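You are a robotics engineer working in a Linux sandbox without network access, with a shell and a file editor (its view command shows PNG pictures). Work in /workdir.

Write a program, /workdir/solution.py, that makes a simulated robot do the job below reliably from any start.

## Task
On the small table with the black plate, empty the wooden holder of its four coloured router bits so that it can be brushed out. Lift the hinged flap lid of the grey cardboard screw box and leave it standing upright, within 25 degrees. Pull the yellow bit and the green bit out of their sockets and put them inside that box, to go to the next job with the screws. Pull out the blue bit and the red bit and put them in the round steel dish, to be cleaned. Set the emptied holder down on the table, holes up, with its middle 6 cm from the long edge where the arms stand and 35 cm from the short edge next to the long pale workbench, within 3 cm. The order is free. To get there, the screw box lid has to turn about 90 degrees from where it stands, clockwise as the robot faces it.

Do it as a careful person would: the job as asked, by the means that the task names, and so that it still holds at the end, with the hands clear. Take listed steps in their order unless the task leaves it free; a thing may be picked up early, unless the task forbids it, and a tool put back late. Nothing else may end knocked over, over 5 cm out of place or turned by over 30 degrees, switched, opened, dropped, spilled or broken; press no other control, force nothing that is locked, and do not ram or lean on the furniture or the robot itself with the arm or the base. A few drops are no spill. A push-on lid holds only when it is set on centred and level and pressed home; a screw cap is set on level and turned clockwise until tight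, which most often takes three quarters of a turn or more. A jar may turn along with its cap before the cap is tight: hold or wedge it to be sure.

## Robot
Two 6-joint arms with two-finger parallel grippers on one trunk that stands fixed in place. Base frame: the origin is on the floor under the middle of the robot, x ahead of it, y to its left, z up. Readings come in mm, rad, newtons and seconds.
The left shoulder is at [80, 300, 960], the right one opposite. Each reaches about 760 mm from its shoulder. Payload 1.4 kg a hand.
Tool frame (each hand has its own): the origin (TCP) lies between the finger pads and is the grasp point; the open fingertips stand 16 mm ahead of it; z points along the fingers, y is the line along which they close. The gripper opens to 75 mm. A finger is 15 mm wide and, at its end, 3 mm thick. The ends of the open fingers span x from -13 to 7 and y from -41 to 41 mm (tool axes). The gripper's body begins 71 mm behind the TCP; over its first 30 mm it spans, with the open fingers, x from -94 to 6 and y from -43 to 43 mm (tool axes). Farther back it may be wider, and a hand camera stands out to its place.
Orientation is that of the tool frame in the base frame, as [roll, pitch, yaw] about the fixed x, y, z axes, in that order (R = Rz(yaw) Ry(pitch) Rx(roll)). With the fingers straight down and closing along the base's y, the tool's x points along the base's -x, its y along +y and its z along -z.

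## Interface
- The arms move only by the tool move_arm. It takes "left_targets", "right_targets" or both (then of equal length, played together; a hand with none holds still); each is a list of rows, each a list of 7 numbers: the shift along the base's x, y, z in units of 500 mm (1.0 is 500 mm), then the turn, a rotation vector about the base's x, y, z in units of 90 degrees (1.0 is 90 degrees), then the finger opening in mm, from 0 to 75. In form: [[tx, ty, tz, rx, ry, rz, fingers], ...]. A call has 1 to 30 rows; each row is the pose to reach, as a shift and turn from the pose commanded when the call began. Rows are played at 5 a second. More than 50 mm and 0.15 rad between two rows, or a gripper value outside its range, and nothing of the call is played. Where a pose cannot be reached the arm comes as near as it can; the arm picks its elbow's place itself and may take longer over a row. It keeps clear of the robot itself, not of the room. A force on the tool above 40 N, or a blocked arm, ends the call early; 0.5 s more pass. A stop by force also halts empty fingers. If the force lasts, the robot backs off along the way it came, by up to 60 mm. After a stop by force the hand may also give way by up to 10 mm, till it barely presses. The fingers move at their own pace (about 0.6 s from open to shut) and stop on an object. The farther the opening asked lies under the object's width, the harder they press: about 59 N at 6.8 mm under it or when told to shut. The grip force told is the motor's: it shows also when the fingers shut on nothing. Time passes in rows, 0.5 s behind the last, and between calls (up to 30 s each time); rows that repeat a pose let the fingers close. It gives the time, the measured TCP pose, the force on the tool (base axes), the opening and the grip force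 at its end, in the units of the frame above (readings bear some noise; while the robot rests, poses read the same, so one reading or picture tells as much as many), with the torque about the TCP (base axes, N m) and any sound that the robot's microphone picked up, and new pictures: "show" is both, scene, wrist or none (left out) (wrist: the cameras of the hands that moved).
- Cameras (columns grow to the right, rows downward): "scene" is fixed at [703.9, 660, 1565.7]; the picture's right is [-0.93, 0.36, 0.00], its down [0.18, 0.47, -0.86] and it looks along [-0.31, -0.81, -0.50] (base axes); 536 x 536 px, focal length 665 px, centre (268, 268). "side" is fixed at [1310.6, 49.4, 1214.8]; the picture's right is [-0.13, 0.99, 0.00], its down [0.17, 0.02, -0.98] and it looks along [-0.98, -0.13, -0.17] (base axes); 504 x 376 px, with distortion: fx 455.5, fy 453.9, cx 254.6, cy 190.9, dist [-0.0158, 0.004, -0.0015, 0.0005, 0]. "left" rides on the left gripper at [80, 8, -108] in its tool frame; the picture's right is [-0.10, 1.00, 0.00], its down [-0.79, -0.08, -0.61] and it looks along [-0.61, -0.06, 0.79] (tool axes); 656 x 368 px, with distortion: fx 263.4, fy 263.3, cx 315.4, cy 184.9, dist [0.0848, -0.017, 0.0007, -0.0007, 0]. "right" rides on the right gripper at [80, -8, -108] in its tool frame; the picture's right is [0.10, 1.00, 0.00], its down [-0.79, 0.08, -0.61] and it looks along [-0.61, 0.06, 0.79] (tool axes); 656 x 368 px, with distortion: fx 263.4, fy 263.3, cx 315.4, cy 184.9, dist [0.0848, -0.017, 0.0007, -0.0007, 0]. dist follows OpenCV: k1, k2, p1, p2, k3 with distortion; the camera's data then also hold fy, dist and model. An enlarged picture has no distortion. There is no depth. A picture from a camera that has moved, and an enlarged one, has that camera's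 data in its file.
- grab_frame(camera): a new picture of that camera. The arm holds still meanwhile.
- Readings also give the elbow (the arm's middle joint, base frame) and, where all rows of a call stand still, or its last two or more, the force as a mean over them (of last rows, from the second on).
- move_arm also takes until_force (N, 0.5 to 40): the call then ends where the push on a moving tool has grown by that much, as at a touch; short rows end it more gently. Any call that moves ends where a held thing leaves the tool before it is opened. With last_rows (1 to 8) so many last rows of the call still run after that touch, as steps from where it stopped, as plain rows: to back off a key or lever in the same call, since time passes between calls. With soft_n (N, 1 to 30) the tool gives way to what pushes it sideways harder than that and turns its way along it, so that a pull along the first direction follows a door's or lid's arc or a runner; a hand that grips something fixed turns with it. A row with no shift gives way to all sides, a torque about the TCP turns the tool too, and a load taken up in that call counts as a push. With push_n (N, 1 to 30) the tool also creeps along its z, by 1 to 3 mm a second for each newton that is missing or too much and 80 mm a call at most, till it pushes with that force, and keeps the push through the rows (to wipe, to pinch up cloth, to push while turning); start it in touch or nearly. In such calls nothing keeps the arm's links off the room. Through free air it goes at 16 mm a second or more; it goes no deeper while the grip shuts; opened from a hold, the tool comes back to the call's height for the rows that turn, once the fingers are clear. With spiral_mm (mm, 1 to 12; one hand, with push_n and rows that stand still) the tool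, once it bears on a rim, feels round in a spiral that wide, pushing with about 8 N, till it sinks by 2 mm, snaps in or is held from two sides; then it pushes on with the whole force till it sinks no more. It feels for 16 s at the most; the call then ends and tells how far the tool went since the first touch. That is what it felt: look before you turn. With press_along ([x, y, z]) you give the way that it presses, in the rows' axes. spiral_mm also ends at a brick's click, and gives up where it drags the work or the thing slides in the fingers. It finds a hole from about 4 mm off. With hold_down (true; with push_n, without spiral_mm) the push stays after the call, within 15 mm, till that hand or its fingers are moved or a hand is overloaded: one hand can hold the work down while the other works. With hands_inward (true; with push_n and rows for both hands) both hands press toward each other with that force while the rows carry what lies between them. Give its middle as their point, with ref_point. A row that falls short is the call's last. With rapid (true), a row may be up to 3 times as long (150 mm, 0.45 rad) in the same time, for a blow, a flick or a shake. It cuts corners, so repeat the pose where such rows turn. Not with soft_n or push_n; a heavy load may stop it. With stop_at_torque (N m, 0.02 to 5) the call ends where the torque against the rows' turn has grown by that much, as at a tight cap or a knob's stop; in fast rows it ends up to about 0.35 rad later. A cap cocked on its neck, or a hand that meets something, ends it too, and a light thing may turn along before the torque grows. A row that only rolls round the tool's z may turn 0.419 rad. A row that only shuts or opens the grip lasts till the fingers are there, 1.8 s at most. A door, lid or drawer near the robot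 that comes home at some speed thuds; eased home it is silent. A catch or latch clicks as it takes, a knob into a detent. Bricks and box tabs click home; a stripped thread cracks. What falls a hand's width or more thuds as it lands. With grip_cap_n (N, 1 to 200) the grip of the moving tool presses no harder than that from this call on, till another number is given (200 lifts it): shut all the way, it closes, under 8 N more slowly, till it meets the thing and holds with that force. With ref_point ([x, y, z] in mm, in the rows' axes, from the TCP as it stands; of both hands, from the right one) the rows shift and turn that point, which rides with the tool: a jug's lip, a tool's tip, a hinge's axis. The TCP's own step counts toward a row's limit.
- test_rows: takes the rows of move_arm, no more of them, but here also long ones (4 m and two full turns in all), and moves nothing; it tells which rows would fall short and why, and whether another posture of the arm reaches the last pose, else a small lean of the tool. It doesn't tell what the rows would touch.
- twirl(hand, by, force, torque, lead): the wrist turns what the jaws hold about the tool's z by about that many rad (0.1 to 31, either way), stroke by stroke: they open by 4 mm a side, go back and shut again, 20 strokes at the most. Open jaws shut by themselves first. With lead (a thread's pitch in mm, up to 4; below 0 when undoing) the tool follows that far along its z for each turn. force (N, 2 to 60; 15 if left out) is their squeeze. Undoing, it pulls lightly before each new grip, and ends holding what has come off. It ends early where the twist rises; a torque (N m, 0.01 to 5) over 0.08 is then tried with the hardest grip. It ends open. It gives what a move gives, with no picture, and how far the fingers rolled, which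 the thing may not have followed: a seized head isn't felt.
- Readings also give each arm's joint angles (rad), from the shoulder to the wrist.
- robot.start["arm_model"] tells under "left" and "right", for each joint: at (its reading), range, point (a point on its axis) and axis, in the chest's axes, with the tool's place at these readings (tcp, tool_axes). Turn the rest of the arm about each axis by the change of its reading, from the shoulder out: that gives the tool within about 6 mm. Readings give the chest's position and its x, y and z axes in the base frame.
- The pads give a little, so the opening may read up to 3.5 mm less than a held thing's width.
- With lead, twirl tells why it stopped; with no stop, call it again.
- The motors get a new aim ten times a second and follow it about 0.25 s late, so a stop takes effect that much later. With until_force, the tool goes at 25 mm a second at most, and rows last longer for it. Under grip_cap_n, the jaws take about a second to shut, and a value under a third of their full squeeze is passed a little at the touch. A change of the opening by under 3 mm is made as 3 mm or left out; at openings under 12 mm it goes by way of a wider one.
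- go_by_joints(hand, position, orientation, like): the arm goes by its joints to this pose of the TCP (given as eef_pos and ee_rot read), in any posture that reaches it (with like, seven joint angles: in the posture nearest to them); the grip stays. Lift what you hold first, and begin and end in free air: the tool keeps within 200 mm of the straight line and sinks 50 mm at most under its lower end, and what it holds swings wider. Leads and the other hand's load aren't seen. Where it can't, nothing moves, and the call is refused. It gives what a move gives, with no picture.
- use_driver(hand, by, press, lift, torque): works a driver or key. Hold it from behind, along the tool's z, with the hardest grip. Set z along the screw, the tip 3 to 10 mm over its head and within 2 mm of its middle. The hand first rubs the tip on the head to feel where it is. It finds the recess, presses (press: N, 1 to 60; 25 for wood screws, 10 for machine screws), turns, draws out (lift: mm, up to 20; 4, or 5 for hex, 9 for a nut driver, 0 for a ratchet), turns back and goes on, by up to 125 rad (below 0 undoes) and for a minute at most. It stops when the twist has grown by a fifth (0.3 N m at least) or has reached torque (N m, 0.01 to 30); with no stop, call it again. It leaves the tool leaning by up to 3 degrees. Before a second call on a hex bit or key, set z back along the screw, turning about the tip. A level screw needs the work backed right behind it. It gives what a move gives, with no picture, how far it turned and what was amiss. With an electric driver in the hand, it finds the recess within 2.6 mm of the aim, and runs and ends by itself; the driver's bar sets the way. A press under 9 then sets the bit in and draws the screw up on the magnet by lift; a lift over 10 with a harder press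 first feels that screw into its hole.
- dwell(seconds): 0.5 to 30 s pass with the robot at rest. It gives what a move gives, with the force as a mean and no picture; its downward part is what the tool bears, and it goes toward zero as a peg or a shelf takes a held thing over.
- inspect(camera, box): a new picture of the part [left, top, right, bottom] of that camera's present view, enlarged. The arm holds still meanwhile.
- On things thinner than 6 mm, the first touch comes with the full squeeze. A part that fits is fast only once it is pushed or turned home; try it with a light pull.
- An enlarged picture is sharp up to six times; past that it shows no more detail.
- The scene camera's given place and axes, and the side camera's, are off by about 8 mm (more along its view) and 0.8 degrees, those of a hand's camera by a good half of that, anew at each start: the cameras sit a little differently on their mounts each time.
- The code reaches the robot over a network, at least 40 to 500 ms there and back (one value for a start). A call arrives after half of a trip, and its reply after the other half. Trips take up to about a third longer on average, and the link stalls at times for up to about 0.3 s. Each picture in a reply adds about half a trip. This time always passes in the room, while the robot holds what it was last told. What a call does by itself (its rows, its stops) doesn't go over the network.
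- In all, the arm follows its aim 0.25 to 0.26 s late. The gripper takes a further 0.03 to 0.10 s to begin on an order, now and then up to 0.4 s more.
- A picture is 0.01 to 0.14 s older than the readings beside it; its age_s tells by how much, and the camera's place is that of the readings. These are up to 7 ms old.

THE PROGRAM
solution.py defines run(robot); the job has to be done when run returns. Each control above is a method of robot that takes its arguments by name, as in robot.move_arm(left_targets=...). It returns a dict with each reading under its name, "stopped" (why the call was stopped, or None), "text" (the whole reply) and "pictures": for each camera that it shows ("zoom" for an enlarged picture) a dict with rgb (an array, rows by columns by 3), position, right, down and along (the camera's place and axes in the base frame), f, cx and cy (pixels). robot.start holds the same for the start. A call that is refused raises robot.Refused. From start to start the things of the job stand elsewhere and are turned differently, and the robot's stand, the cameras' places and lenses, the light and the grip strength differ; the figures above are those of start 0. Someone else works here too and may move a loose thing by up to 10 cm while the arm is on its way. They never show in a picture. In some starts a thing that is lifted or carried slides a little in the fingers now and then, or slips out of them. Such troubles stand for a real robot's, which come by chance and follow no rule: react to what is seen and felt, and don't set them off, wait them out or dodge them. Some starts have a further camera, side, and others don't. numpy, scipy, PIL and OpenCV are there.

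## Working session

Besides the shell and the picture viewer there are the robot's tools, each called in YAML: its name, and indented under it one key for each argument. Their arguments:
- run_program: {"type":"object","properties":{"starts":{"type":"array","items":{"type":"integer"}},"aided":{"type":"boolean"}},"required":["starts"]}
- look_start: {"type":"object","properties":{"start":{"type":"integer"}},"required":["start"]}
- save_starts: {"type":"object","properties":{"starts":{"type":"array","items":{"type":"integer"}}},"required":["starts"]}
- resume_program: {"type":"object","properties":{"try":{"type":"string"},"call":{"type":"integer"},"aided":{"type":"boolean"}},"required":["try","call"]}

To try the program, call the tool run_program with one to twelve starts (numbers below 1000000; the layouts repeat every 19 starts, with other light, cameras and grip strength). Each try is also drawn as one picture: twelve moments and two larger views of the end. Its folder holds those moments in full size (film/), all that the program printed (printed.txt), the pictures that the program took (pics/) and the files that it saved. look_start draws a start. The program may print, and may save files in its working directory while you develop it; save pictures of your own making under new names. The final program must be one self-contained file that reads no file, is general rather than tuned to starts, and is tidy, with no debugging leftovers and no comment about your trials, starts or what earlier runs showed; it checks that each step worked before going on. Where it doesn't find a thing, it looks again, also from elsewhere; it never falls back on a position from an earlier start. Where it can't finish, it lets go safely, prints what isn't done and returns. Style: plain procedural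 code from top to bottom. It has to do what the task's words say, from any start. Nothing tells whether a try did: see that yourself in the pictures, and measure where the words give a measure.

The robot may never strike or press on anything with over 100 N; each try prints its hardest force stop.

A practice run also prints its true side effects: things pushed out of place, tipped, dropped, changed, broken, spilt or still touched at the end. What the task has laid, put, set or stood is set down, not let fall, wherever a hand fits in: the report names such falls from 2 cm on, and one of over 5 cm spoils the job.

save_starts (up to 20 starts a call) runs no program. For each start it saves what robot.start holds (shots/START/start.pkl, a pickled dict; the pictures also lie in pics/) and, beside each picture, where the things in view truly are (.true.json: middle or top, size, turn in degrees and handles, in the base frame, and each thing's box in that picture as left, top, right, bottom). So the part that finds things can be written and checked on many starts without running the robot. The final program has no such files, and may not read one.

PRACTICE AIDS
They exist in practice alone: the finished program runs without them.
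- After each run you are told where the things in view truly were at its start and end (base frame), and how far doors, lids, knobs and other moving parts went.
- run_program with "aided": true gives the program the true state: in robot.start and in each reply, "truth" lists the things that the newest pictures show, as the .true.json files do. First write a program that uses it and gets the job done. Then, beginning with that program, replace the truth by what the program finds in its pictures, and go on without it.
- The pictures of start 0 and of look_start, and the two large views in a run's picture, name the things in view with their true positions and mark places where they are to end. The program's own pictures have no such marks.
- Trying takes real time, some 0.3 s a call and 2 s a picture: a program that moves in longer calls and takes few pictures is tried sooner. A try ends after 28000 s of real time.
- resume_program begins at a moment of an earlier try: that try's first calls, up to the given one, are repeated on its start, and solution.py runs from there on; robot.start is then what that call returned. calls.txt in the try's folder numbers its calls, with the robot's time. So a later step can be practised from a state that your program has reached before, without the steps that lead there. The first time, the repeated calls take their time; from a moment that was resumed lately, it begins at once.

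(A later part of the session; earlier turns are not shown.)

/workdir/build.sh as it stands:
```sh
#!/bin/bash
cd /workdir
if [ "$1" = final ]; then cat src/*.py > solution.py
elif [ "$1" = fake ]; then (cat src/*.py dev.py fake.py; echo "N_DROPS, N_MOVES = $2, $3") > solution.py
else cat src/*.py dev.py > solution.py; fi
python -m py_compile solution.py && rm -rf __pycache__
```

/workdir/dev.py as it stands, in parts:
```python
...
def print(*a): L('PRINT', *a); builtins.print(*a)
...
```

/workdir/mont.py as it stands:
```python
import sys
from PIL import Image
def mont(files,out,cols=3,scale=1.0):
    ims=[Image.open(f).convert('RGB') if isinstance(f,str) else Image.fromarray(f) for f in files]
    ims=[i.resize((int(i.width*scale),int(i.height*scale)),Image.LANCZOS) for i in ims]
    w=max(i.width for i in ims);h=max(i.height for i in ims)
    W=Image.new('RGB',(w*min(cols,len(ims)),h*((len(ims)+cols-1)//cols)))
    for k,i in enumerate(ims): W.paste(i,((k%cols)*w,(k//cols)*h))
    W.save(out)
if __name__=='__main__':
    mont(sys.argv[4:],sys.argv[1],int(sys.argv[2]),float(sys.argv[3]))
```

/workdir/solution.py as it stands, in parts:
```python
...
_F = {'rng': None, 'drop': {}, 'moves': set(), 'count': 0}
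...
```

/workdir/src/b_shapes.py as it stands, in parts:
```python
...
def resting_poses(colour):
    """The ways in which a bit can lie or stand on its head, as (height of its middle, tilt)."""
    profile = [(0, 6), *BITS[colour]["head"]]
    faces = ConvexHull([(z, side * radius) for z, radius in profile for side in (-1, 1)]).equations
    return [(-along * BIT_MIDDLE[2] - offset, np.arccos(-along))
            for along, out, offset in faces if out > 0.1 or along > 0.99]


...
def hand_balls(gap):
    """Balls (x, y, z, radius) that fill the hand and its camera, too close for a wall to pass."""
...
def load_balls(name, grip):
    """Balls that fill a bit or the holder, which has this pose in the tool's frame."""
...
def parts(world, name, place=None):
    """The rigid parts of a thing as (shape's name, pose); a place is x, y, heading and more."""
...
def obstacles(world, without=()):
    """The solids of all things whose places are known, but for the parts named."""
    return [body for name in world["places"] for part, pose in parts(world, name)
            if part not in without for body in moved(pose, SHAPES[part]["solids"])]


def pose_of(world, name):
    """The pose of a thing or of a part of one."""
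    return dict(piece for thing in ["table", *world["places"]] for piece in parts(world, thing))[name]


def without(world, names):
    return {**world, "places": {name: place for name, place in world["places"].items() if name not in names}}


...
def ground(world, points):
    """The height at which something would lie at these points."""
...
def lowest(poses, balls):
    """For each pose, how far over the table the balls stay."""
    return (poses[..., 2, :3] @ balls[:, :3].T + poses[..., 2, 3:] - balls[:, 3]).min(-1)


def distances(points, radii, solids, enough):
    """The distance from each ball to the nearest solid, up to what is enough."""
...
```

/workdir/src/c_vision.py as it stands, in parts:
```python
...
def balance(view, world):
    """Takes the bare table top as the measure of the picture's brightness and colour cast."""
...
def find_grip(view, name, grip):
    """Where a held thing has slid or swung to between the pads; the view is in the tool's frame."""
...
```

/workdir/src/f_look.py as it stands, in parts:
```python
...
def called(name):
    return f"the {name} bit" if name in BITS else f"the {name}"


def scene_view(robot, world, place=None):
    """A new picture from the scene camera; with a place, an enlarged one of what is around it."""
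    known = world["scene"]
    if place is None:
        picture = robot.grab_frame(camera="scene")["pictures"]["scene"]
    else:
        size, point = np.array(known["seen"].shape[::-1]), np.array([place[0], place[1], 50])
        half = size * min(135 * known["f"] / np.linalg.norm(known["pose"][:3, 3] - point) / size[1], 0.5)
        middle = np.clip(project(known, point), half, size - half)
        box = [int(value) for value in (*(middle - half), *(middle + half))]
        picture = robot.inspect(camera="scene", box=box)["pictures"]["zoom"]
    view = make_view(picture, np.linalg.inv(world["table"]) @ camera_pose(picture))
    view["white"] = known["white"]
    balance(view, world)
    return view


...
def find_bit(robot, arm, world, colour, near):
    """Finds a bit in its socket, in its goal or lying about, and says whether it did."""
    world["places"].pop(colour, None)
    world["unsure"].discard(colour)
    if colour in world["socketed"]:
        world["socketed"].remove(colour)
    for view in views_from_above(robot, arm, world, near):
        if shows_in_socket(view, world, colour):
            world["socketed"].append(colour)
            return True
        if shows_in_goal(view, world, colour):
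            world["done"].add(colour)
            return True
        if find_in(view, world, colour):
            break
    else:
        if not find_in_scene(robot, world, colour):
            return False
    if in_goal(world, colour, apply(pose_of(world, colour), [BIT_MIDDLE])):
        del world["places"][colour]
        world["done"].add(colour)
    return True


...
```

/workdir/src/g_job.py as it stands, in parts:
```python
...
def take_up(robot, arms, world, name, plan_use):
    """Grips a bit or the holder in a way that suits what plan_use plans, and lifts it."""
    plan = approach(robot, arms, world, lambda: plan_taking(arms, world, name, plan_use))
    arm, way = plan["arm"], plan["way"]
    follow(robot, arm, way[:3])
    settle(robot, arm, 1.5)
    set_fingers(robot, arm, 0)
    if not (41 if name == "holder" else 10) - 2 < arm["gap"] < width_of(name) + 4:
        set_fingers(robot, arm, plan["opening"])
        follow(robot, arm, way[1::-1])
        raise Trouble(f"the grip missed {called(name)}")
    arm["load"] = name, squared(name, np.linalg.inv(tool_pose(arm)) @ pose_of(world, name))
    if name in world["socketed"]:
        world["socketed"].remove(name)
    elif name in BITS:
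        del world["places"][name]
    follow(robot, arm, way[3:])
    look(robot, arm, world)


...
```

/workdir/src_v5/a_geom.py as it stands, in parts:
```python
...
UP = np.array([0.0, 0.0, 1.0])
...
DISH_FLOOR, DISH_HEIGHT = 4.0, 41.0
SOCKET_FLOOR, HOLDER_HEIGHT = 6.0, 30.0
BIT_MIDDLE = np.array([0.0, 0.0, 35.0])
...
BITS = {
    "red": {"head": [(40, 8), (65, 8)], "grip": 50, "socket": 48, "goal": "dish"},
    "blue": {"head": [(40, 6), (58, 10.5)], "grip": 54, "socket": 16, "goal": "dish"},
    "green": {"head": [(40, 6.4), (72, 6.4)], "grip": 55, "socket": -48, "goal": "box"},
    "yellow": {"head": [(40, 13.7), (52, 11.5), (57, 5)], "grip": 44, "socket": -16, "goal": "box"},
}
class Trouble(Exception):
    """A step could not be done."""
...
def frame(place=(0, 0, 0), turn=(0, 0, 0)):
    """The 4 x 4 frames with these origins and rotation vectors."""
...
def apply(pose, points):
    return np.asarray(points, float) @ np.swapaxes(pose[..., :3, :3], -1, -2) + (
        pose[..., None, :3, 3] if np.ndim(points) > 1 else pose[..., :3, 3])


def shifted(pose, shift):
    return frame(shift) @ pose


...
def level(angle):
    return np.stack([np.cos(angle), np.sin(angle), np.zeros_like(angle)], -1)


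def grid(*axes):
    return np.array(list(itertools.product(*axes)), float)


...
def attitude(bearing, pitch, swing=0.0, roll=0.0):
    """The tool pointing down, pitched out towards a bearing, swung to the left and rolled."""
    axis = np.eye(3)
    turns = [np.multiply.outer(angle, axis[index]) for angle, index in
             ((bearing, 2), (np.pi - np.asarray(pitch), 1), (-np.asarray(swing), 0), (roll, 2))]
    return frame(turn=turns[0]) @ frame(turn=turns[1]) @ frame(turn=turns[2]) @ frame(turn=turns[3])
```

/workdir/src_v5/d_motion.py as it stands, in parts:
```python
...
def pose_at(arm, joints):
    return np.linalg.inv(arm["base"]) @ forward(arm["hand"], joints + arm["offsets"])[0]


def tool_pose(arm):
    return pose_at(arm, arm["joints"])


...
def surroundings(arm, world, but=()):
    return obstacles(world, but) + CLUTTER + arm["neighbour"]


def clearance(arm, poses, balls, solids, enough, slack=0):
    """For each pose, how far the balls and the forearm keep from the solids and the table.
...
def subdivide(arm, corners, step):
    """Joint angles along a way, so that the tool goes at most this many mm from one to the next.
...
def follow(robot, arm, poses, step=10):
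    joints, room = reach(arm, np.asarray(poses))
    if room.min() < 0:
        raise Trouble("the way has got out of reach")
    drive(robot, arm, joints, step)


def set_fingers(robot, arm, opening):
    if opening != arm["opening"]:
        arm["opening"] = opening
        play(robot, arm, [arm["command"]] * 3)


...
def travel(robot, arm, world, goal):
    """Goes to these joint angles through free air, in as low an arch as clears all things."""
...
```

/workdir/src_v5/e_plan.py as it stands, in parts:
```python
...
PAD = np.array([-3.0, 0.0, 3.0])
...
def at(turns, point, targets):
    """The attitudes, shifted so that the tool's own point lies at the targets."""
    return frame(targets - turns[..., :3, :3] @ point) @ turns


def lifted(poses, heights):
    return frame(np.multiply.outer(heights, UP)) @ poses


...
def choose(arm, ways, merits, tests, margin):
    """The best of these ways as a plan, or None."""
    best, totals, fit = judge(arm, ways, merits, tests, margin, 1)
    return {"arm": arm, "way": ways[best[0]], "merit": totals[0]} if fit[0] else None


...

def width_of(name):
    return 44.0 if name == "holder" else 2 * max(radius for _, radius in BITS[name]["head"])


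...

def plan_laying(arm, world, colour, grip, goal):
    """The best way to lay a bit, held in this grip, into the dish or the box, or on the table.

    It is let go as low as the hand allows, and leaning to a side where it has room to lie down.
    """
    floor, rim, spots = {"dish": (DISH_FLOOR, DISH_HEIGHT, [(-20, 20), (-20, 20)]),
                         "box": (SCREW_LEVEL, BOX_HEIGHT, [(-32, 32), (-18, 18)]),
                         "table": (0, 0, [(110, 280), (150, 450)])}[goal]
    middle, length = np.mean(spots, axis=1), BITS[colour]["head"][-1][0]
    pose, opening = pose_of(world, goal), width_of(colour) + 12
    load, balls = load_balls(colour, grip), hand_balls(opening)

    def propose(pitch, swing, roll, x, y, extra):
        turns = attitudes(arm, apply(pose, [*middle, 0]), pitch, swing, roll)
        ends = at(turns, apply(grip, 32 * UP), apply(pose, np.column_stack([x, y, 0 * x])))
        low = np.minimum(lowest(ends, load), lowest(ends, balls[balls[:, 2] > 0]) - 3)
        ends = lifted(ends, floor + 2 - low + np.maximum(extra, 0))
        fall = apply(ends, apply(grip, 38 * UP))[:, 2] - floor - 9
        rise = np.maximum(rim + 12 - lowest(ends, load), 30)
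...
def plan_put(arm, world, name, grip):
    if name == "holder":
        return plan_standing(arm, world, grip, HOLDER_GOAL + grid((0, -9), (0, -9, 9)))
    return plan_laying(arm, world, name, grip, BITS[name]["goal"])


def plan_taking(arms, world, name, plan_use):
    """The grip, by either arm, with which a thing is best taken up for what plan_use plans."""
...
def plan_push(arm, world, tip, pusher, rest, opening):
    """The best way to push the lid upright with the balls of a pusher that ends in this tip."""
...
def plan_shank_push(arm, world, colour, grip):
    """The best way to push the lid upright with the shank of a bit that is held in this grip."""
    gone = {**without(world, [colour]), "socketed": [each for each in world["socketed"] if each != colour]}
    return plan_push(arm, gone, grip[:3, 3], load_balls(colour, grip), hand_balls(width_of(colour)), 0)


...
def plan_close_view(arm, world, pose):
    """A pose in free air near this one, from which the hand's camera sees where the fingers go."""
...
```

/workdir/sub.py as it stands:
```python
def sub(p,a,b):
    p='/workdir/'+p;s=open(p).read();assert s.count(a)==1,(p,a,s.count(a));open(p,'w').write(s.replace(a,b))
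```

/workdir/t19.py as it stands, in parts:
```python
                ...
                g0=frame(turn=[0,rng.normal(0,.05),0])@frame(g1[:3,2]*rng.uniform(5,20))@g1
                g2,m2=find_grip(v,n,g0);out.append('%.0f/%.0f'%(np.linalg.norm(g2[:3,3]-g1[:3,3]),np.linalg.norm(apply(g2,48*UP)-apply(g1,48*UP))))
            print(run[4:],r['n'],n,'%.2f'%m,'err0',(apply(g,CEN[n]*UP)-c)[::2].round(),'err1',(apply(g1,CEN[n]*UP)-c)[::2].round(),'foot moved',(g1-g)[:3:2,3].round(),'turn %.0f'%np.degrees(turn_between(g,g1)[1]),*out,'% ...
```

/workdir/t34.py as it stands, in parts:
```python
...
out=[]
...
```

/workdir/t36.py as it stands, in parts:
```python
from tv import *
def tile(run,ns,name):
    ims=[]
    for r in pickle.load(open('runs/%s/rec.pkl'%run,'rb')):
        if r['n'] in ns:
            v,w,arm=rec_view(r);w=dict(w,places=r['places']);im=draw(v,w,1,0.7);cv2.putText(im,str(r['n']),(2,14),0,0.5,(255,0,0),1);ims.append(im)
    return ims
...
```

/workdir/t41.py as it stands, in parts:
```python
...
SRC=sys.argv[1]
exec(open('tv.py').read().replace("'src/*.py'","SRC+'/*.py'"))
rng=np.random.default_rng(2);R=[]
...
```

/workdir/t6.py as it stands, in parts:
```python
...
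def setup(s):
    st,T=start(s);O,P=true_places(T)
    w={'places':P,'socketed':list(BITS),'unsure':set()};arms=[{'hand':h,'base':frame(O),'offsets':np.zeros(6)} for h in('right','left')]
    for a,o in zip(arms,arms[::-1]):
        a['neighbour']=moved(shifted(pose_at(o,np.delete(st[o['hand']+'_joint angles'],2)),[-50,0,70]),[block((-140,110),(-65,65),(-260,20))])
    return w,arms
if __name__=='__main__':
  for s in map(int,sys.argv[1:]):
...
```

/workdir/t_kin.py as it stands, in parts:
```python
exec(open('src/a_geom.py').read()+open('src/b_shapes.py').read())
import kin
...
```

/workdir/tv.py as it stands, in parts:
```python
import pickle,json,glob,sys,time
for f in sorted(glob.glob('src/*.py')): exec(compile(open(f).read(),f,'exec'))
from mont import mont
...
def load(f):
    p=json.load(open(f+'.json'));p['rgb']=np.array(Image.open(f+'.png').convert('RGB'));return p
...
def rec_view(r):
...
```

```bash
cd /workdir && python - <<'E'
from sub import sub
s=open('src/e_plan.py').read()
a=s.index('def width_of(name):');b=s.index('def plan_laying(')
new='''def length_of(colour):
    return BITS[colour]["head"][-1][0]


def by_ends(name, grip):
    """Whether this is a bit with one end on each pad."""
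    return name in BITS and abs(grip[1, 2]) > 0.7


def width_of(name, grip):
    """How wide a thing is between the pads."""
    if name == "holder":
        return HOLDER_WIDTH
    return length_of(name) if by_ends(name, grip) else 2 * max(radius for _, radius in BITS[name]["head"])


def squared(name, grip):
    """A thing's pose in the tool's frame, once the closing pads have centred and squared it."""
    middle = 48
    if name == "holder" or by_ends(name, grip):
        face, middle = (grip[:3, 0], 19) if name == "holder" else (grip[:3, 2], length_of(name) / 2)
        grip = frame(turn=np.cross(face, [0, np.sign(face[1]), 0])) @ grip
    return shifted(grip, [0, -apply(grip, middle * UP)[1], 0])


def grip_choices(world, name):
    """The ways to grip a thing, as rows of height, slant, roll, opening and how ill they suit.

    A loose bit may also be taken by its shank or, where it lies along a wall, by its ends.
    """
    width = width_of(name, np.eye(4))
    if name == "holder":
        return [(19, slant, 0, width + 24, abs(slant) / 30) for slant in range(-60, 61, 10)]
    if name in world["socketed"]:
        return [(BITS[name]["grip"], slant, 0, width + 11, slant / 30) for slant in range(15, 66, 10)]
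    length, slants = length_of(name), range(-165, 166, 15)
    return ([(46, slant, 0, width + 15, 0) for slant in slants]
            + [(height, slant, 0, 27, (46 - height) / 6) for height in (27, 10) for slant in slants]
            + [(length / 2, 90, roll, min(length + 14, 75), 4 + max(length - 61, 0)) for roll in (-90, 90)])


def plan_grips(arm, world, name):
    """The best way to grip a bit or the holder for each of the choices, best first.

    The fingertips stay above the floor, yet have to reach past a loose bit's axis, or it would
    be squeezed out.
    """
    pose, plans = pose_of(world, name), []
    loose = name in BITS and name not in world["socketed"]
    floor = ground(without(world, [name]), pose[None, :3, 3])[0] * loose
    walls = [body for body in surroundings(arm, world, [name]) if body[0][:, 2].max() > floor + 1]
    bearings = grid((90, 270), range(-32, 33, 8)) if name == "holder" else grid(range(0, 360, 6), [0])
    headings, leans = np.radians(bearings).T
    for height, slant, roll, opening, awkward in grip_choices(world, name):
        balls = hand_balls(opening)
        grips = pose @ at(attitude(headings, np.radians(slant), leans, np.radians(roll)), PAD, height * UP)
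        rise = np.maximum(floor + 1 - lowest(grips, balls[balls[:, 2] > 0]), 0)
        grips = lifted(grips, rise)
        merits = -rise - awkward - 40 * np.abs(leans)
        if loose:
            tips = apply(np.linalg.inv(pose) @ grips, [(-4.5, 0, 16), (6.5, 0, 16)])
            bite = (np.sign(slant) * tips * level(headings)[:, None]).sum(-1).max(1)
            merits = np.where((bite > 3) & (rise < 14), merits / 2 - 2 * np.maximum(7 - bite, 0), -np.inf)
        ways = np.stack([lifted(grips @ frame([0, 0, -40]), 10), lifted(grips @ frame([0, 0, -20]), 5),
                         grips, lifted(grips, 20), lifted(grips, 48)], 1)
        tests = [(slice(0, 3), balls, walls, 7), (slice(3, 5), hand_balls(opening - 11), walls, 0)]
        plan = choose(arm, ways, merits, tests, 7)
        if plan:
            plans.append({**plan, "thing": name, "key": 2, "opening": opening})
    return sorted(plans, key=lambda plan: -plan["merit"])


'''
open('src/e_plan.py','w').write(s[:a]+new+s[b:])
sub('src/e_plan.py','''    middle, length = np.mean(spots, axis=1), BITS[colour]["head"][-1][0]
    pose, opening = pose_of(world, goal), width_of(colour) + 12
''','''    middle, length = np.mean(spots, axis=1), length_of(colour)
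    pose, opening = pose_of(world, goal), min(width_of(colour, grip) + 12, 75)
''')
sub('src/e_plan.py','''    gone = {**without(world, [colour]), "socketed": [each for each in world["socketed"] if each != colour]}
    return plan_push(arm, gone, grip[:3, 3], load_balls(colour, grip), hand_balls(width_of(colour)), 0)
''','''    if by_ends(colour, grip):
        return None
    gone = {**without(world, [colour]), "socketed": [each for each in world["socketed"] if each != colour]}
    return plan_push(arm, gone, grip[:3, 3], load_balls(colour, grip), hand_balls(width_of(colour, grip)), 0)
''')
sub('src/a_geom.py','SOCKET_FLOOR, HOLDER_HEIGHT = 6.0, 30.0','SOCKET_FLOOR, HOLDER_HEIGHT, HOLDER_WIDTH = 6.0, 30.0, 44.0')
sub('src/g_job.py','''    if not (41 if name == "holder" else 10) - 2 < arm["gap"] < width_of(name) + 4:
        set_fingers(robot, arm, plan["opening"])
        follow(robot, arm, way[1::-1])
        raise Trouble(f"the grip missed {called(name)}")
    arm["load"] = name, squared(name, np.linalg.inv(tool_pose(arm)) @ pose_of(world, name))
''','''    grip = squared(name, np.linalg.inv(tool_pose(arm)) @ pose_of(world, name))
    width = width_of(name, grip)
    if not (width - 5 if width > 30 else 8) < arm["gap"] < width + 4:
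        set_fingers(robot, arm, plan["opening"])
        follow(robot, arm, way[1::-1])
        raise Trouble(f"the grip missed {called(name)}")
    arm["load"] = name, grip
''')
sub('src/f_look.py','''        balance(view, world)
        arm["load"] = name, find_grip({**view, "pose": arm["mount"]}, name, grip)
''','''        if not by_ends(name, grip):
            balance(view, world)
            arm["load"] = name, find_grip({**view, "pose": arm["mount"]}, name, grip)
''')
E
cat > t42.py <<'E'
"""Reachability of bits that have rolled against a wall."""
import sys
SRC=sys.argv[3] if len(sys.argv)>3 else 'src'
exec(open('t6.py').read().split("if __name__")[0].replace('from tv import *',open('tv.py').read().replace("'src/*.py'","SRC+'/*.py'")))
rng=np.random.default_rng(int(sys.argv[1]));res=[]
for k in range(int(sys.argv[2])):
    s=rng.integers(19);w,arms=setup(s);P=w['places'];n=rng.choice(list(BITS))
    order=['red','blue','green','yellow'];w['socketed']=order[order.index(n)+1:]
    if BITS[n]['goal']=='box': P['box'][3]=1.6
    while True:
        a=P['holder'][:2]+[0,BITS[n]['socket']];b=P[BITS[n]['goal']][:2]
        xy=a+rng.random()*(b-a)+rng.normal(0,45,2);rp=[x for x in resting_poses(n) if x[1]<1.6];h,t=rp[rng.integers(len(rp))]
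        place=np.array([*xy,rng.uniform(0,6.3),h,t]);pose=parts(w,n,place)[0][1];B=load_balls(n,pose)
        g=distances(B[:,:3],B[:,3],obstacles(w),50);gap=g.min()
        if 0.5<gap<5 and g[:36].min()<12 and g[-30:].min()<12 and ground(w,B[:,:3]).max()==0 and xy.min()>30: break
    P[n]=place;p=plan_taking(arms,w,n,plan_put);p2=p
    near=min(('box','dish','holder'),key=lambda o:distances(B[:,:3],B[:,3],obstacles(without(w,{*P}-{o})),50).min())
    if not p:
        P['holder']=np.array([60,350,0]);w['socketed']=[];p2=plan_taking(arms,w,n,plan_put)
    res.append((bool(p),bool(p2)))
    print(s,n[0],near[0],p2 and ('%.0f/%.0f'%(p2['merit'],p2['opening'])+'*'*(not p)),end='; ',flush=True)
print(np.mean(res,0))
E
head -12 t6.py | cut -c1-200; export OMP_NUM_THREADS=1; (timeout 550 python t42.py 1 40 > o1.txt 2>&1 & timeout 550 python t42.py 2 40 > o2.txt 2>&1; wait); cat o1.txt o2.txt
```

```text
exec(open('tv.py').read())
def desc(p):
    if p is None: return 'NONE'
    arm=p['arm'];q=reach(arm,p['way'][p['key']])[0];return '%s m%.0f p%.0f s%.0f r%.0f'%(arm['hand'][0],p['merit'],180-np.degrees(q[1:4].sum()),np.degrees(q[4])-90,np.degrees(q[5]))
def setup(s):
    st,T=start(s);O,P=true_places(T)
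    w={'places':P,'socketed':list(BITS),'unsure':set()};arms=[{'hand':h,'base':frame(O),'offsets':np.zeros(6)} for h in('right','left')]
    for a,o in zip(arms,arms[::-1]):
        a['neighbour']=moved(shifted(pose_at(o,np.delete(st[o['hand']+'_joint angles'],2)),[-50,0,70]),[block((-140,110),(-65,65),(-260,20))])
    return w,arms
if __name__=='__main__':
  for s in map(int,sys.argv[1:]):
8 g h -30/75; 1 b h -10/72; 7 y h -10/42; 9 b h -28/27; 16 b h -20/72; 18 g h -14/27; 17 r d -12/27; 15 y b None; 1 y b None; 8 r d -20/27; 6 r d -33/31; 9 r h -23/27; 17 g h -19/75; 8 b d -35/27; 11 b b None; 9 g h -18/75; 10 b h -18/27; 2 g b -7/28; 15 r h -27/31; 2 b h -12/72; 0 b h -8/27; 3 y h -7/42; 4 g h -18/75; 16 y b -15/42; 2 r h -4/31*; 12 b d -19/36; 2 r h -14/27; 16 y b -32/42; 14 b d -20/36; 18 r h -6/27*; 7 r h -23/27; 4 g h -14/27; 8 r d -32/31; 6 r h -10/27; 12 r d -43/31; 18 y h -19/71; 2 b h -9/27; 15 b d None; 16 r h -38/27; 12 y h -6/42; [0.85 0.9 ]
15 b h -28/36; 5 b h -15/72; 1 b h -3/36*; 11 y b -6/27; 10 r h -7/27*; 8 g b -14/27; 18 g b -10/27*; 4 g b -7/28*; 13 g b None; 16 y b None; 7 r b -7/31*; 5 g h -8/27; 0 y h -36/27; 9 r h -7/31*; 9 y b -8/42; 12 y h -2/42*; 18 y b -9/71; 15 g b None; 3 y h -7/42; 1 r d -16/31; 0 b d -27/36*; 3 y b -12/27*; 10 b d -23/27; 0 y b -20/27; 1 g h -7/28*; 5 y h -4/27; 13 r d None; 11 b d -13/36; 15 b h -18/72; 2 y h -3/42; 4 b h -38/72; 7 r d -22/27; 4 g h -7/28*; 5 g h -10/27; 11 g h -7/28*; 8 b h -29/36; 9 b h -15/36*; 4 b h -41/72; 7 g h -7/28*; 4 g b None; [0.53 0.88]
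```

```bash
cd /workdir && ./build.sh fake 2 0 && cat >> solution.py <<'E'
_gc = grip_choices
def grip_choices(world, name): return [(h, s, r, o, a - 25 * (r != 0)) for h, s, r, o, a in _gc(world, name)]
_run3 = _run2
def _run2(robot):
    _F['drop'] = {n: int(_F['rng'].integers(15, 20)) for n in BITS}
    _run3(robot)
E
python -m py_compile solution.py
```

```text
(no output)
```

run_program:
  starts: [2,6,10]
  aided: true

```text
start 2: the program ran to its end; ended at 933 s after 610 calls; force stops 0; side effects: parts dish was pushed out of place; picture: runs/019_start2/film.png
truly, at the start (base frame, mm): screw box lid middle [647.0, -206.0, 945.0], turned to -0.0 degrees (shut 0.0, open 150.0); cove router bit middle [489.0, -121.0, 914.0], turned -50.0 degrees; screw box middle [640.0, -202.0, 912.0], turned -120.0 degrees; flush trim router bit middle [489.0, -153.0, 922.0], turned -30.0 degrees; dovetail router bit middle [489.0, -89.0, 915.0], turned -70.0 degrees; steel parts dish middle [628.0, 36.0, 901.0], turned 2.0 degrees; straight router bit middle [489.0, -57.0, 918.0], turned -90.0 degrees; router bit holder middle [489.0, -105.0, 895.0], turned -90.0 degrees; router table front edge top [400.0, 100.0, 880.0], turned -90.0 degrees; front left corner plate screw middle [488.0, 245.0, 873.0], slid to -0.0 (shut 0.0, open 8.0); thick pine board middle [540.0, -560.0, 897.0], turned -87.0 degrees; front right middle plate screw middle [487.0, 53.0, 873.0], slid to -0.0 (shut 0.0, open 8.0); pencil middle [635.0, -600.0, 884.0], turned -86.0 degrees; cream driver bit middle [707.0, 233.0, 909.0], turned to -0.0 degrees (shut 0.0, open 360.0); back left corner plate screw middle [711.0, 244.0, 876.0], slid to 3.0 (shut 0.0, open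 8.0); grey rag middle [767.0, -517.0, 908.0], its own corners [[732.0, -454.0, 885.0], [831.0, -526.0, 887.0], [672.0, -630.0, 915.0], [804.0, -493.0, 944.0]], 20% lying open
truly, at the end (base frame, mm): screw box lid middle [692.0, -232.0, 993.0], turned to 91.5 degrees (shut 0.0, open 150.0); cove router bit middle [642.0, -213.0, 910.0], turned 156.0 degrees; screw box middle [640.0, -202.0, 912.0], turned -120.0 degrees; flush trim router bit middle [656.0, -202.0, 900.0], turned 107.0 degrees; dovetail router bit middle [441.0, 43.0, 888.0], turned 88.0 degrees; steel parts dish middle [389.0, 48.0, 931.0], turned 65.0 degrees; straight router bit middle [382.0, -61.0, 888.0], turned -111.0 degrees; router bit holder middle [409.0, 104.0, 895.0], turned -112.0 degrees; router table front edge top [400.0, 100.0, 880.0], turned -90.0 degrees; front left corner plate screw middle [488.0, 245.0, 873.0], slid to -0.0 (shut 0.0, open 8.0); front left middle plate screw middle [488.0, 149.0, 873.0], slid to -0.0 (shut 0.0, open 8.0); front right corner plate screw middle [487.0, -43.0, 873.0], slid to -0.0 (shut 0.0, open 8.0); thick pine board middle [540.0, -560.0, 897.0], turned -87.0 degrees; front right middle plate screw middle [487.0, 53.0, 873.0], slid to -0.0 (shut 0.0, open 8.0); pencil middle [635.0, -600.0, 884.0], turned -86.0 degrees
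truly, parts that move: screw box lid turns from 0 (shut) to 150 (open) degrees: -0 at the start, -0 to 91.5 on the way, 91.5 at the end; front left corner plate screw slides from 0 (shut) to 8 (open) mm: -0 at the start, -0 to -0 on the way, -0 at the end; front right middle plate screw slides from 0 (shut) to 8 (open) mm: -0 at the start, -0 to -0 on the way, -0 at the end; cream driver bit turns from 0 (shut) to 360 (open) degrees: -0 at the start, -0 to -0 on the way, -0 at the end; back left corner plate screw slides from 0 (shut) to 8 (open) mm: 3 at the start, 3 to 3 on the way, 3 at the end; back right corner plate screw slides from 0 (shut) to 8 (open) mm: -0 at the start, -0 to -0 on the way, -0 at the end; right side plate screw slides from 0 (shut) to 8 (open) mm: -0 at the start, -0 to -0 on the way, -0 at the end; cream driver trigger slides from 0 (shut) to 8 (open) mm: -0 at the start, -0 to -0 on the way, -0 at the end
the red bit into the dish: the right hand has lost its hold
the blue bit into the dish: the right hand has lost its hold
the blue bit into the dish: there is no way to reach it
the blue bit into the dish: there is no way to reach it
the blue bit into the dish: there is no way to reach it
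the green bit into the box: the right hand has lost its hold
the yellow bit into the box: the right hand has lost its hold
the blue bit into the dish: the right hand has lost its hold
the blue bit into the dish: the dish was not found
the blue bit into the dish: the dish was not found
the blue bit into the dish: the dish was not found
the blue bit into the dish: the dish was not found
the blue bit into the dish: the dish was not found
the blue bit into the dish: the holder was not found
the blue bit is nowhere to be seen
giving up: the holder was not found
not done: the blue bit into the dish

start 6: the program ran to its end; ended at 267 s after 144 calls; force stops 0; side effects: something was spilt; picture: runs/019_start6/film.png
truly, at the start (base frame, mm): screw box lid middle [642.0, -175.0, 945.0], turned to -0.0 degrees (shut 0.0, open 150.0); cove router bit middle [489.0, -121.0, 914.0], turned -50.0 degrees; screw box middle [633.0, -175.0, 912.0], turned -90.0 degrees; flush trim router bit middle [489.0, -153.0, 922.0], turned -30.0 degrees; dovetail router bit middle [489.0, -89.0, 915.0], turned -70.0 degrees; steel parts dish middle [565.0, 87.0, 901.0], turned 106.0 degrees; straight router bit middle [489.0, -57.0, 918.0], turned -90.0 degrees; router bit holder middle [489.0, -105.0, 895.0], turned -90.0 degrees; router table front edge top [400.0, 100.0, 880.0], turned -90.0 degrees; thick pine board middle [540.0, -560.0, 897.0], turned -87.0 degrees; front right middle plate screw middle [487.0, 53.0, 873.0], slid to -0.0 (shut 0.0, open 8.0); pencil middle [635.0, -600.0, 884.0], turned -86.0 degrees; cream driver bit middle [707.0, 233.0, 909.0], turned to -0.0 degrees (shut 0.0, open 360.0); grey rag middle [767.0, -517.0, 908.0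], its own corners [[732.0, -454.0, 885.0], [831.0, -526.0, 887.0], [672.0, -630.0, 915.0], [804.0, -493.0, 944.0]], 20% lying open
truly, at the end (base frame, mm): screw box lid middle [675.0, -180.0, 993.0], turned to 92.9 degrees (shut 0.0, open 150.0); cove router bit middle [635.0, -190.0, 904.0], turned 89.0 degrees; screw box middle [616.0, -164.0, 912.0], turned -105.0 degrees; flush trim router bit middle [629.0, -144.0, 904.0], turned 72.0 degrees; dovetail router bit middle [566.0, 99.0, 892.0], turned -147.0 degrees; steel parts dish middle [566.0, 89.0, 901.0], turned 106.0 degrees; straight router bit middle [540.0, 65.0, 892.0], turned -139.0 degrees; router bit holder middle [418.0, 101.0, 895.0], turned -110.0 degrees; router table front edge top [400.0, 100.0, 880.0], turned -90.0 degrees; front right corner plate screw middle [487.0, -43.0, 873.0], slid to -0.0 (shut 0.0, open 8.0); thick pine board middle [540.0, -560.0, 897.0], turned -87.0 degrees; front right middle plate screw middle [487.0, 53.0, 873.0], slid to -0.0 (shut 0.0, open 8.0); right side plate screw middle [600.0, -43.0, 873.0], slid to -0.0 (shut 0.0, open 8.0); pencil middle [635.0, -600.0, 884.0], turned -86.0 degrees
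truly, parts that move: screw box lid turns from 0 (shut) to 150 (open) degrees: -0 at the start, -0 to 92.9 on the way, 92.9 at the end; front right middle plate screw slides from 0 (shut) to 8 (open) mm: -0 at the start, -0 to -0 on the way, -0 at the end; cream driver bit turns from 0 (shut) to 360 (open) degrees: -0 at the start, -0 to -0 on the way, -0 at the end; front left middle plate screw slides from 0 (shut) to 8 (open) mm: -0 at the start, -0 to -0 on the way, -0 at the end; right side plate screw slides from 0 (shut) to 8 (open) mm: -0 at the start, -0 to -0 on the way, -0 at the end; back right middle plate screw slides from 0 (shut) to 8 (open) mm: -0 at the start, -0 to -0 on the way, -0 at the end; cream driver trigger slides from 0 (shut) to 8 (open) mm: -0 at the start, -0 to -0 on the way, -0 at the end; cream driver direction switch slides from -4 (shut) to 4 (open) mm: -4 at the start, -4 to -4 on the way, -4 at the end
the red bit into the dish: the right hand has lost its hold
the blue bit into the dish: the right hand has lost its hold
the green bit into the box: the right hand has lost its hold
the yellow bit into the box: the right hand has lost its hold
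all done

start 10: the program ran to its end; ended at 264 s after 156 calls; force stops 0; side effects: something was spilt; picture: runs/019_start10/film.png
truly, at the start (base frame, mm): screw box lid middle [688.0, -252.0, 945.0], turned to -0.0 degrees (shut 0.0, open 150.0); cove router bit middle [489.0, -221.0, 914.0], turned -50.0 degrees; screw box middle [683.0, -245.0, 912.0], turned -145.0 degrees; flush trim router bit middle [489.0, -253.0, 922.0], turned -30.0 degrees; dovetail router bit middle [489.0, -189.0, 915.0], turned -70.0 degrees; steel parts dish middle [650.0, -21.0, 901.0], turned 84.0 degrees; straight router bit middle [489.0, -157.0, 918.0], turned -90.0 degrees; router bit holder middle [489.0, -205.0, 895.0], turned -90.0 degrees; router table front edge top [400.0, 0.0, 880.0], turned -90.0 degrees; front left middle plate screw middle [488.0, 49.0, 873.0], slid to -0.0 (shut 0.0, open 8.0); front right middle plate screw middle [487.0, -47.0, 873.0], slid to -0.0 (shut 0.0, open 8.0); thick pine board middle [540.0, -660.0, 897.0], turned -87.0 degrees; cream driver bit middle [707.0, 133.0, 909.0], turned to -0.0 degrees (shut 0.0, open 360.0)
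truly, at the end (base frame, mm): screw box lid middle [713.0, -296.0, 993.0], turned to 89.9 degrees (shut 0.0, open 150.0); cove router bit middle [687.0, -273.0, 904.0], turned 109.0 degrees; screw box middle [679.0, -249.0, 912.0], turned -144.0 degrees; flush trim router bit middle [704.0, -282.0, 902.0], turned -56.0 degrees; dovetail router bit middle [661.0, -7.0, 892.0], turned 123.0 degrees; steel parts dish middle [651.0, -21.0, 901.0], turned 84.0 degrees; straight router bit middle [626.0, -3.0, 892.0], turned 156.0 degrees; router bit holder middle [419.0, 1.0, 895.0], turned -70.0 degrees; router table front edge top [400.0, 0.0, 880.0], turned -90.0 degrees; front left middle plate screw middle [488.0, 49.0, 873.0], slid to -0.0 (shut 0.0, open 8.0)
truly, parts that move: screw box lid turns from 0 (shut) to 150 (open) degrees: -0 at the start, -0 to 90.1 on the way, 89.9 at the end; front left middle plate screw slides from 0 (shut) to 8 (open) mm: -0 at the start, -0 to -0 on the way, -0 at the end; front right middle plate screw slides from 0 (shut) to 8 (open) mm: -0 at the start, -0 to -0 on the way, -0 at the end; cream driver bit turns from 0 (shut) to 360 (open) degrees: -0 at the start, -0 to -0 on the way, -0 at the end; right side plate screw slides from 0 (shut) to 8 (open) mm: -0 at the start, -0 to -0 on the way, -0 at the end; back right corner plate screw slides from 0 (shut) to 8 (open) mm: -0 at the start, -0 to -0 on the way, -0 at the end; cream driver trigger slides from 0 (shut) to 8 (open) mm: -0 at the start, -0 to -0 on the way, -0 at the end; cream driver direction switch slides from -4 (shut) to 4 (open) mm: -4 at the start, -4 to -4 on the way, -4 at the end
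the red bit into the dish: the right hand has lost its hold
the blue bit into the dish: the right hand has lost its hold
the green bit into the box: the right hand has lost its hold
the yellow bit into the box: the right hand has lost its hold
all done
```

```bash
cd /workdir && python ev.py 019 900 | sed 's/np.str_//g; s/the right hand has lost its hold/LOST/g; s/ bit into the [a-z]*//g; s/find_in/F/g; s/ f263//g; s/False/0/g; s/True/1/g'; grep -n -i 'spil' runs/019_start*/{log,printed,calls}.txt runs/017_start3/*.txt | cut -c1-260 | head; grep -E 'truth dish' runs/019_start2/log.txt | sed -E 's/ +/ /g' | head -8
```

```text
019_start2 #0 fakes {('red'): 18, ('green'): 7} []; #22 FAKE DROP red; #24 the red: LOST; #27 ?dish; #29 ?dish; #31 ?dish; #31 F dish 1; #42 FAKE DROP blue; #44 the blue: LOST; #49 F blue 0; #51 F blue 0; #53 F blue 0; #55 F blue 0; #57 F blue 0; #59 F blue 0; #61 F blue 0; #63 F blue f491 1; #63 the blue: there is no way to reach it; #68 F blue 0; #70 F blue 0; #72 F blue 0; #74 F blue 0; #76 F blue 0; #78 F blue 0; #80 F blue 0; #82 F blue f491 1; #82 the blue: there is no way to reach it; #87 F blue 0; #
019_start6 #0 fakes {('blue'): 18, ('holder'): 19} []; #22 find_grip red [ 5. -0. 4.9] [-0. 0. 0.]; #22 FAKE DROP red; #24 the red: LOST; #41 FAKE DROP blue; #43 the blue: LOST; #48 F blue 1; #90 FAKE DROP green; #92 the green: LOST; #95 ?box; #97 ?box; #99 ?box; #99 F box 1; #110 FAKE DROP yellow; #112 the yellow: LOST
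019_start10 #0 fakes {('green'): 8, ('holder'): 13} []; #21 FAKE DROP red; #23 the red: LOST; #28 F red 1; #57 FAKE DROP blue; #59 the blue: LOST; #89 FAKE DROP green; #91 the green: LOST; #108 FAKE DROP yellow; #110 the yellow: LOST; #113 ?box; #115 F yellow 0; #117 F yellow 0; #119 F yellow 0; #121 F yellow 0; #123 F yellow 0; #125 F yellow 0; #127 F yellow 0; #129 F yellow f473 1
 38.4 #23 truth dish [283. 288. 21.] yaw 6.0 tilt 0 now None
 74.2 #43 truth dish [283. 289. 21.] yaw 6.0 tilt 0 now None
 396.2 #223 truth dish [300. 285. 31.] yaw -12.0 tilt 12 now None
 398.1 #224 truth dish [289. 279. 49.] yaw -11.0 tilt 9 now None
 401.8 #226 truth dish [205. 249. 194.] yaw 5.0 tilt 54 now None
 404.5 #227 truth dish [205. 248. 194.] yaw 5.0 tilt 54 now None
 406.0 #228 truth dish [121. 173. 200.] yaw -1.0 tilt 55 now None
 406.0 #229 truth dish [120. 173. 199.] yaw -1.0 tilt 55 now None
```

```bash
cd /workdir && awk '{n=substr($2,2)+0} n>=214 && n<=229' runs/019_start2/log.txt | sed -E 's/ +/ /g; s/surprise.*: t/ t/' | cut -c1-150 | head -40; echo;  grep -E 'truth (blue|red)' runs/019_start2/log.txt | sed -E 's/ +/ /g' | head -12; echo; awk '{n=substr($2,2)+0} n>=89 && n<=93' runs/019_start6/log.txt | sed -E 's/ +/ /g' | grep -v look | cut -c1-170 | head -20;  awk '{n=substr($2,2)+0} n>=108 && n<=111' runs/019_start10/log.txt | sed -E 's/ +/ /g' | grep -v look | cut -c1-170 | head -20; tail -5 runs/019_start6/calls.txt | cut -c1-300; ls runs/019_start6
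```

```text
 376.9 #214 travel right [143.8 149.2 180.9] err [ 1.2 -1. -2.9] gap 67.7 F [5.1, -0.7, 2.8]
 376.9 #215 look right at [143.9 147.7 182.8]  t0.80/115 d0.72/69 b0.57/55 b0.76/24 dish [-0.8 -1.4 0. ] holder [ 1.9 2.9 -20.3] box [ 0.9 0.2 150.3 9
 376.9 #215 plan_taking right blue -29.0 p47 s31 r55 2s
 382.3 #216 travel right [198.3 240.8 71.2] err [0.4 3.6 2.6] gap 67.7 F [1.1, -0.2, 0.8]
 382.3 #217 look right at [196. 241.4 72.7]  t0.73/63 d0.63/61 b0.49/74 dish [-1.4 0.7 0. ] holder [ 1.9 2.9 -20.3] box [ 0.9 0.2 150.3 90.7] blue [ 4
 384.9 #218 set_fingers right [197.9 242.3 73.7] err [1.8 4.4 4. ] gap 35.8 F [-0.4, -1.6, 0.9]
 386.0 #219 travel right [230.6 230. 59.3] err [ 0.4 -1.3 3.4] gap 35.8 F [-8.7, -5.8, -0.7]
 386.0 #219 settle right [230.6 230. 59.3] err [ 0.4 -1.3 3.4] gap 35.8 F [-8.7, -5.8, -0.7]
 386.0 #220 look right at [226.9 233.1 59.4]  t0.70/56 d0.65/60 b0.50/102 dish [-1.6 0.9 0. ] holder [ 1.9 2.9 -20.3] box [ 0.9 0.2 150.3 90.7] blue [
 386.0 #220 approach right blue -29.0 p47 s30 r54
 389.2 #221 truth yellow [282. 38. 30.] yaw 153.0 tilt 104 now None
 389.2 #221 follow right [262.3 228.4 25.3] err [1. 0.6 3.2] gap 35.8 F [-4.7, -2.6, 0.0]
 390.1 #222 truth yellow [282. 38. 30.] yaw 154.0 tilt 104 now None
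 390.1 #222 truth blue [251. 234. 8.] yaw -43.0 tilt 86 now None
 390.1 #222 settle right [262.4 227.7 22.3] err [ 1. -0.1 0.2] gap 35.8 F [3.9, 5.0, 4.6]
 396.2 #223 truth blue [266. 235. 8.] yaw -97.0 tilt 86 now None
 396.2 #223 truth dish [300. 285. 31.] yaw -12.0 tilt 12 now None
 396.2 #223 truth red [293. 253. 16.] yaw 124.0 tilt 82 now None
 396.2 #223 set_fingers right [263.1 228.9 23.5] err [1.7 1.1 1.4] gap 13.3 F [-1.3, -0.7, 2.1]
 398.1 #224 truth blue [256. 229. 28.] yaw -113.0 tilt 88 now None
 398.1 #224 truth dish [289. 279. 49.] yaw -11.0 tilt 9 now None
 398.1 #224 truth red [282. 247. 35.] yaw 106.0 tilt 85 now None
 398.1 #224 follow right [254.3 223.3 47.1] err [ -8. -4. -22.9] gap 12.7 F [-0.7, -0.2, -5.8]
 398.1 #225 truth blue [256. 229. 28.] yaw -114.0 tilt 88 now None
 398.1 #225 look right at [254. 223.3 45.3]  t0.71/61 d0.13/43 dish [-7.6 10.9 0. ] holder [ 1.9 2.9 -20.3] box [ 0.3 -3.5 149.5 90.8]
 401.8 #226 truth blue [ 93. 281. 8.] yaw -64.0 tilt 86 now None
 401.8 #226 truth dish [205. 249. 194.] yaw 5.0 tilt 54 now None
 401.8 #226 truth red [192. 229. 167.] yaw -70.0 tilt 118 now None
 401.8 #226 PRINT the blue bit into the dish: the right hand has lost its hold
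 404.5 #227 truth dish [205. 248. 194.] yaw 5.0 tilt 54 now None
 406.0 #228 truth dish [121. 173. 200.] yaw -1.0 tilt 55 now None
 406.0 #228 truth red [102. 153. 176.] yaw -70.0 tilt 127 now None
 406.0 #228 travel right [ 82.8 124.5 188.8] err [-2.5 -3.3 -6.2] gap 4.3 F [8.7, 0.6, 2.7]
 406.0 #229 truth dish [120. 173. 199.] yaw -1.0 tilt 55 now None
 406.0 #229 truth red [102. 153. 176.] yaw -69.0 tilt 127 now None
 406.0 #229 look right at [ 82.8 124.5 188.8]  t0.47/140 d0.08/83 dish [161.4 116.9 0. ] holder [ 1.9 2.9 -20.3] box [ 0.3 -3.5 149.5 90.8]

 34.0 #21 truth red [128. 192. 84.] yaw -90.0 tilt 1 now None
 38.4 #23 truth red [269. 309. 12.] yaw 101.0 tilt 87 now None
 67.0 #40 truth blue [130. 161. 35.] yaw -70.0 tilt 2 now None
 69.3 #41 truth blue [128. 160. 83.] yaw -70.0 tilt 3 now None
 74.2 #43 truth blue [166. 178. 8.] yaw -95.0 tilt 86 now None
 338.0 #193 truth blue [251. 234. 8.] yaw -40.0 tilt 86 now None
 339.9 #194 truth blue [251. 234. 8.] yaw -41.0 tilt 86 now None
 390.1 #222 truth blue [251. 234. 8.] yaw -43.0 tilt 86 now None
 396.2 #223 truth blue [266. 235. 8.] yaw -97.0 tilt 86 now None
 396.2 #223 truth red [293. 253. 16.] yaw 124.0 tilt 82 now None
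 398.1 #224 truth blue [256. 229. 28.] yaw -113.0 tilt 88 now None
 398.1 #224 truth red [282. 247. 35.] yaw 106.0 tilt 85 now None

 163.9 #89 truth green [130. 97. 93.] yaw -28.0 tilt 0 now None
 163.9 #89 follow right [129.8 94.7 110.5] err [ 0.3 -0.1 2.2] gap 11.5 F [3.0, -0.6, -0.1]
 163.9 #90 PRINT FAKE DROP green
 168.8 #91 !! None ['heard: thud']
 168.8 #91 truth lid [315. 70. 113.] yaw None tilt None now 92.8
 168.8 #91 truth box [256. 86. 32.] yaw -105.0 tilt 0 now None
 168.8 #91 truth green [269. 106. 24.] yaw 73.0 tilt 93 now None
 171.3 #92 truth green [269. 106. 24.] yaw 72.0 tilt 93 now None
 171.3 #92 PRINT the green bit into the box: the right hand has lost its hold
 191.3 #108 PRINT FAKE DROP yellow
 196.1 #109 !! None ['heard: thud']
 196.1 #109 truth lid [353. 54. 113.] yaw None tilt None now 89.9
 196.1 #109 truth yellow [327. 77. 24.] yaw 108.0 tilt 94 now None
 196.1 #109 truth box [319. 101. 32.] yaw -144.0 tilt 0 now None
 196.1 #109 truth green [344. 68. 22.] yaw -56.0 tilt 86 now None
 198.5 #110 PRINT the yellow bit into the box: the right hand has lost its hold
140 256.6 s grab_frame
141 259.8 s move_arm
142 260.0 s grab_frame
143 263.9 s move_arm
144 266.9 s move_arm
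calls.txt
film
film.png
log.txt
pics
plays.pkl
printed.txt
rec.pkl
solution.py
```

```bash
cd /workdir && cat > t43.py <<'E'
exec(open('tv.py').read())
for run,n,c in (('019_start6',90,'green'),('019_start10',108,'yellow')):
    R=pickle.load(open('runs/%s/rec.pkl'%run,'rb'));r=[r for r in R if r['n']==n][0]
    v,w,arm=rec_view(r);w['unsure']=set();w['places']=r['places']
    point=None
    class Rb:
        def move_arm(s,**k): raise StopIteration
    _drive=drive
    def drive(robot,arm,corners,step):
        path=subdivide(arm,[arm['target'],*corners],step);P=pose_at(arm,path)
        print(run,len(path),'rows')
        for i,p in enumerate(P):
            B=load_balls(c,arm['load'][1])
            print(' ',i,p[:3,3].round(),'foot',apply(p@arm['load'][1],[0,0,0.]).round(),'hand %.0f bit %.0f'%(clearance(arm,p[None],hand_balls(arm['gap']),obstacles(w),60)[0],clearance(arm,p[None],B,obstacles(w),60)[0]))
    plan=plan_put(arm,w,*arm['load']);vp=plan_close_view(arm,w,plan['way'][3]);print(w['places']['box']);travel(None,arm,w,vp);drive=_drive
E
python t43.py
```

```text
[274.56  76.16   3.15   1.59]
019_start6 14 rows
  0 [138.  92. 110.] foot [142.  92.  57.] hand 39 bit 22
  1 [146.  88. 112.] foot [155.  87.  60.] hand 44 bit 30
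  2 [155.  85. 115.] foot [168.  81.  64.] hand 51 bit 35
  3 [163.  82. 119.] foot [180.  76.  70.] hand 60 bit 45
  4 [172.  79. 124.] foot [193.  70.  77.] hand 60 bit 41
  5 [180.  75. 130.] foot [205.  65.  85.] hand 60 bit 35
  6 [188.  72. 137.] foot [217.  60.  95.] hand 60 bit 36
  7 [196.  69. 145.] foot [228.  54. 106.] hand 60 bit 43
  8 [204.  65. 154.] foot [239.  50. 118.] hand 60 bit 53
  9 [211.  62. 164.] foot [249.  45. 132.] hand 60 bit 60
  10 [218.  59. 175.] foot [258.  40. 147.] hand 60 bit 60
  11 [224.  56. 186.] foot [266.  36. 162.] hand 60 bit 60
  12 [226.  56. 156.] foot [268.  36. 132.] hand 60 bit 60
  13 [224.  56. 126.] foot [266.  36. 102.] hand 49 bit 34
[325.65 105.52   2.17   1.6 ]
019_start10 12 rows
  0 [126. 130. 117.] foot [127. 130.  68.] hand 60 bit 38
  1 [126. 129. 130.] foot [127. 129.  81.] hand 60 bit 51
  2 [140. 129. 122.] foot [145. 128.  73.] hand 60 bit 43
  3 [153. 129. 114.] foot [162. 126.  66.] hand 60 bit 36
  4 [165. 128. 108.] foot [177. 124.  61.] hand 60 bit 37
  5 [175. 127. 102.] foot [192. 122.  57.] hand 59 bit 44
  6 [184. 127.  98.] foot [204. 120.  55.] hand 60 bit 51
  7 [191. 125.  96.] foot [215. 118.  54.] hand 58 bit 41
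  8 [195. 124.  94.] foot [223. 115.  55.] hand 54 bit 34
  9 [197. 122.  94.] foot [228. 112.  58.] hand 53 bit 32
  10 [196. 119.  96.] foot [230. 108.  63.] hand 55 bit 33
  11 [192. 115.  98.] foot [229. 103.  69.] hand 59 bit 37
```

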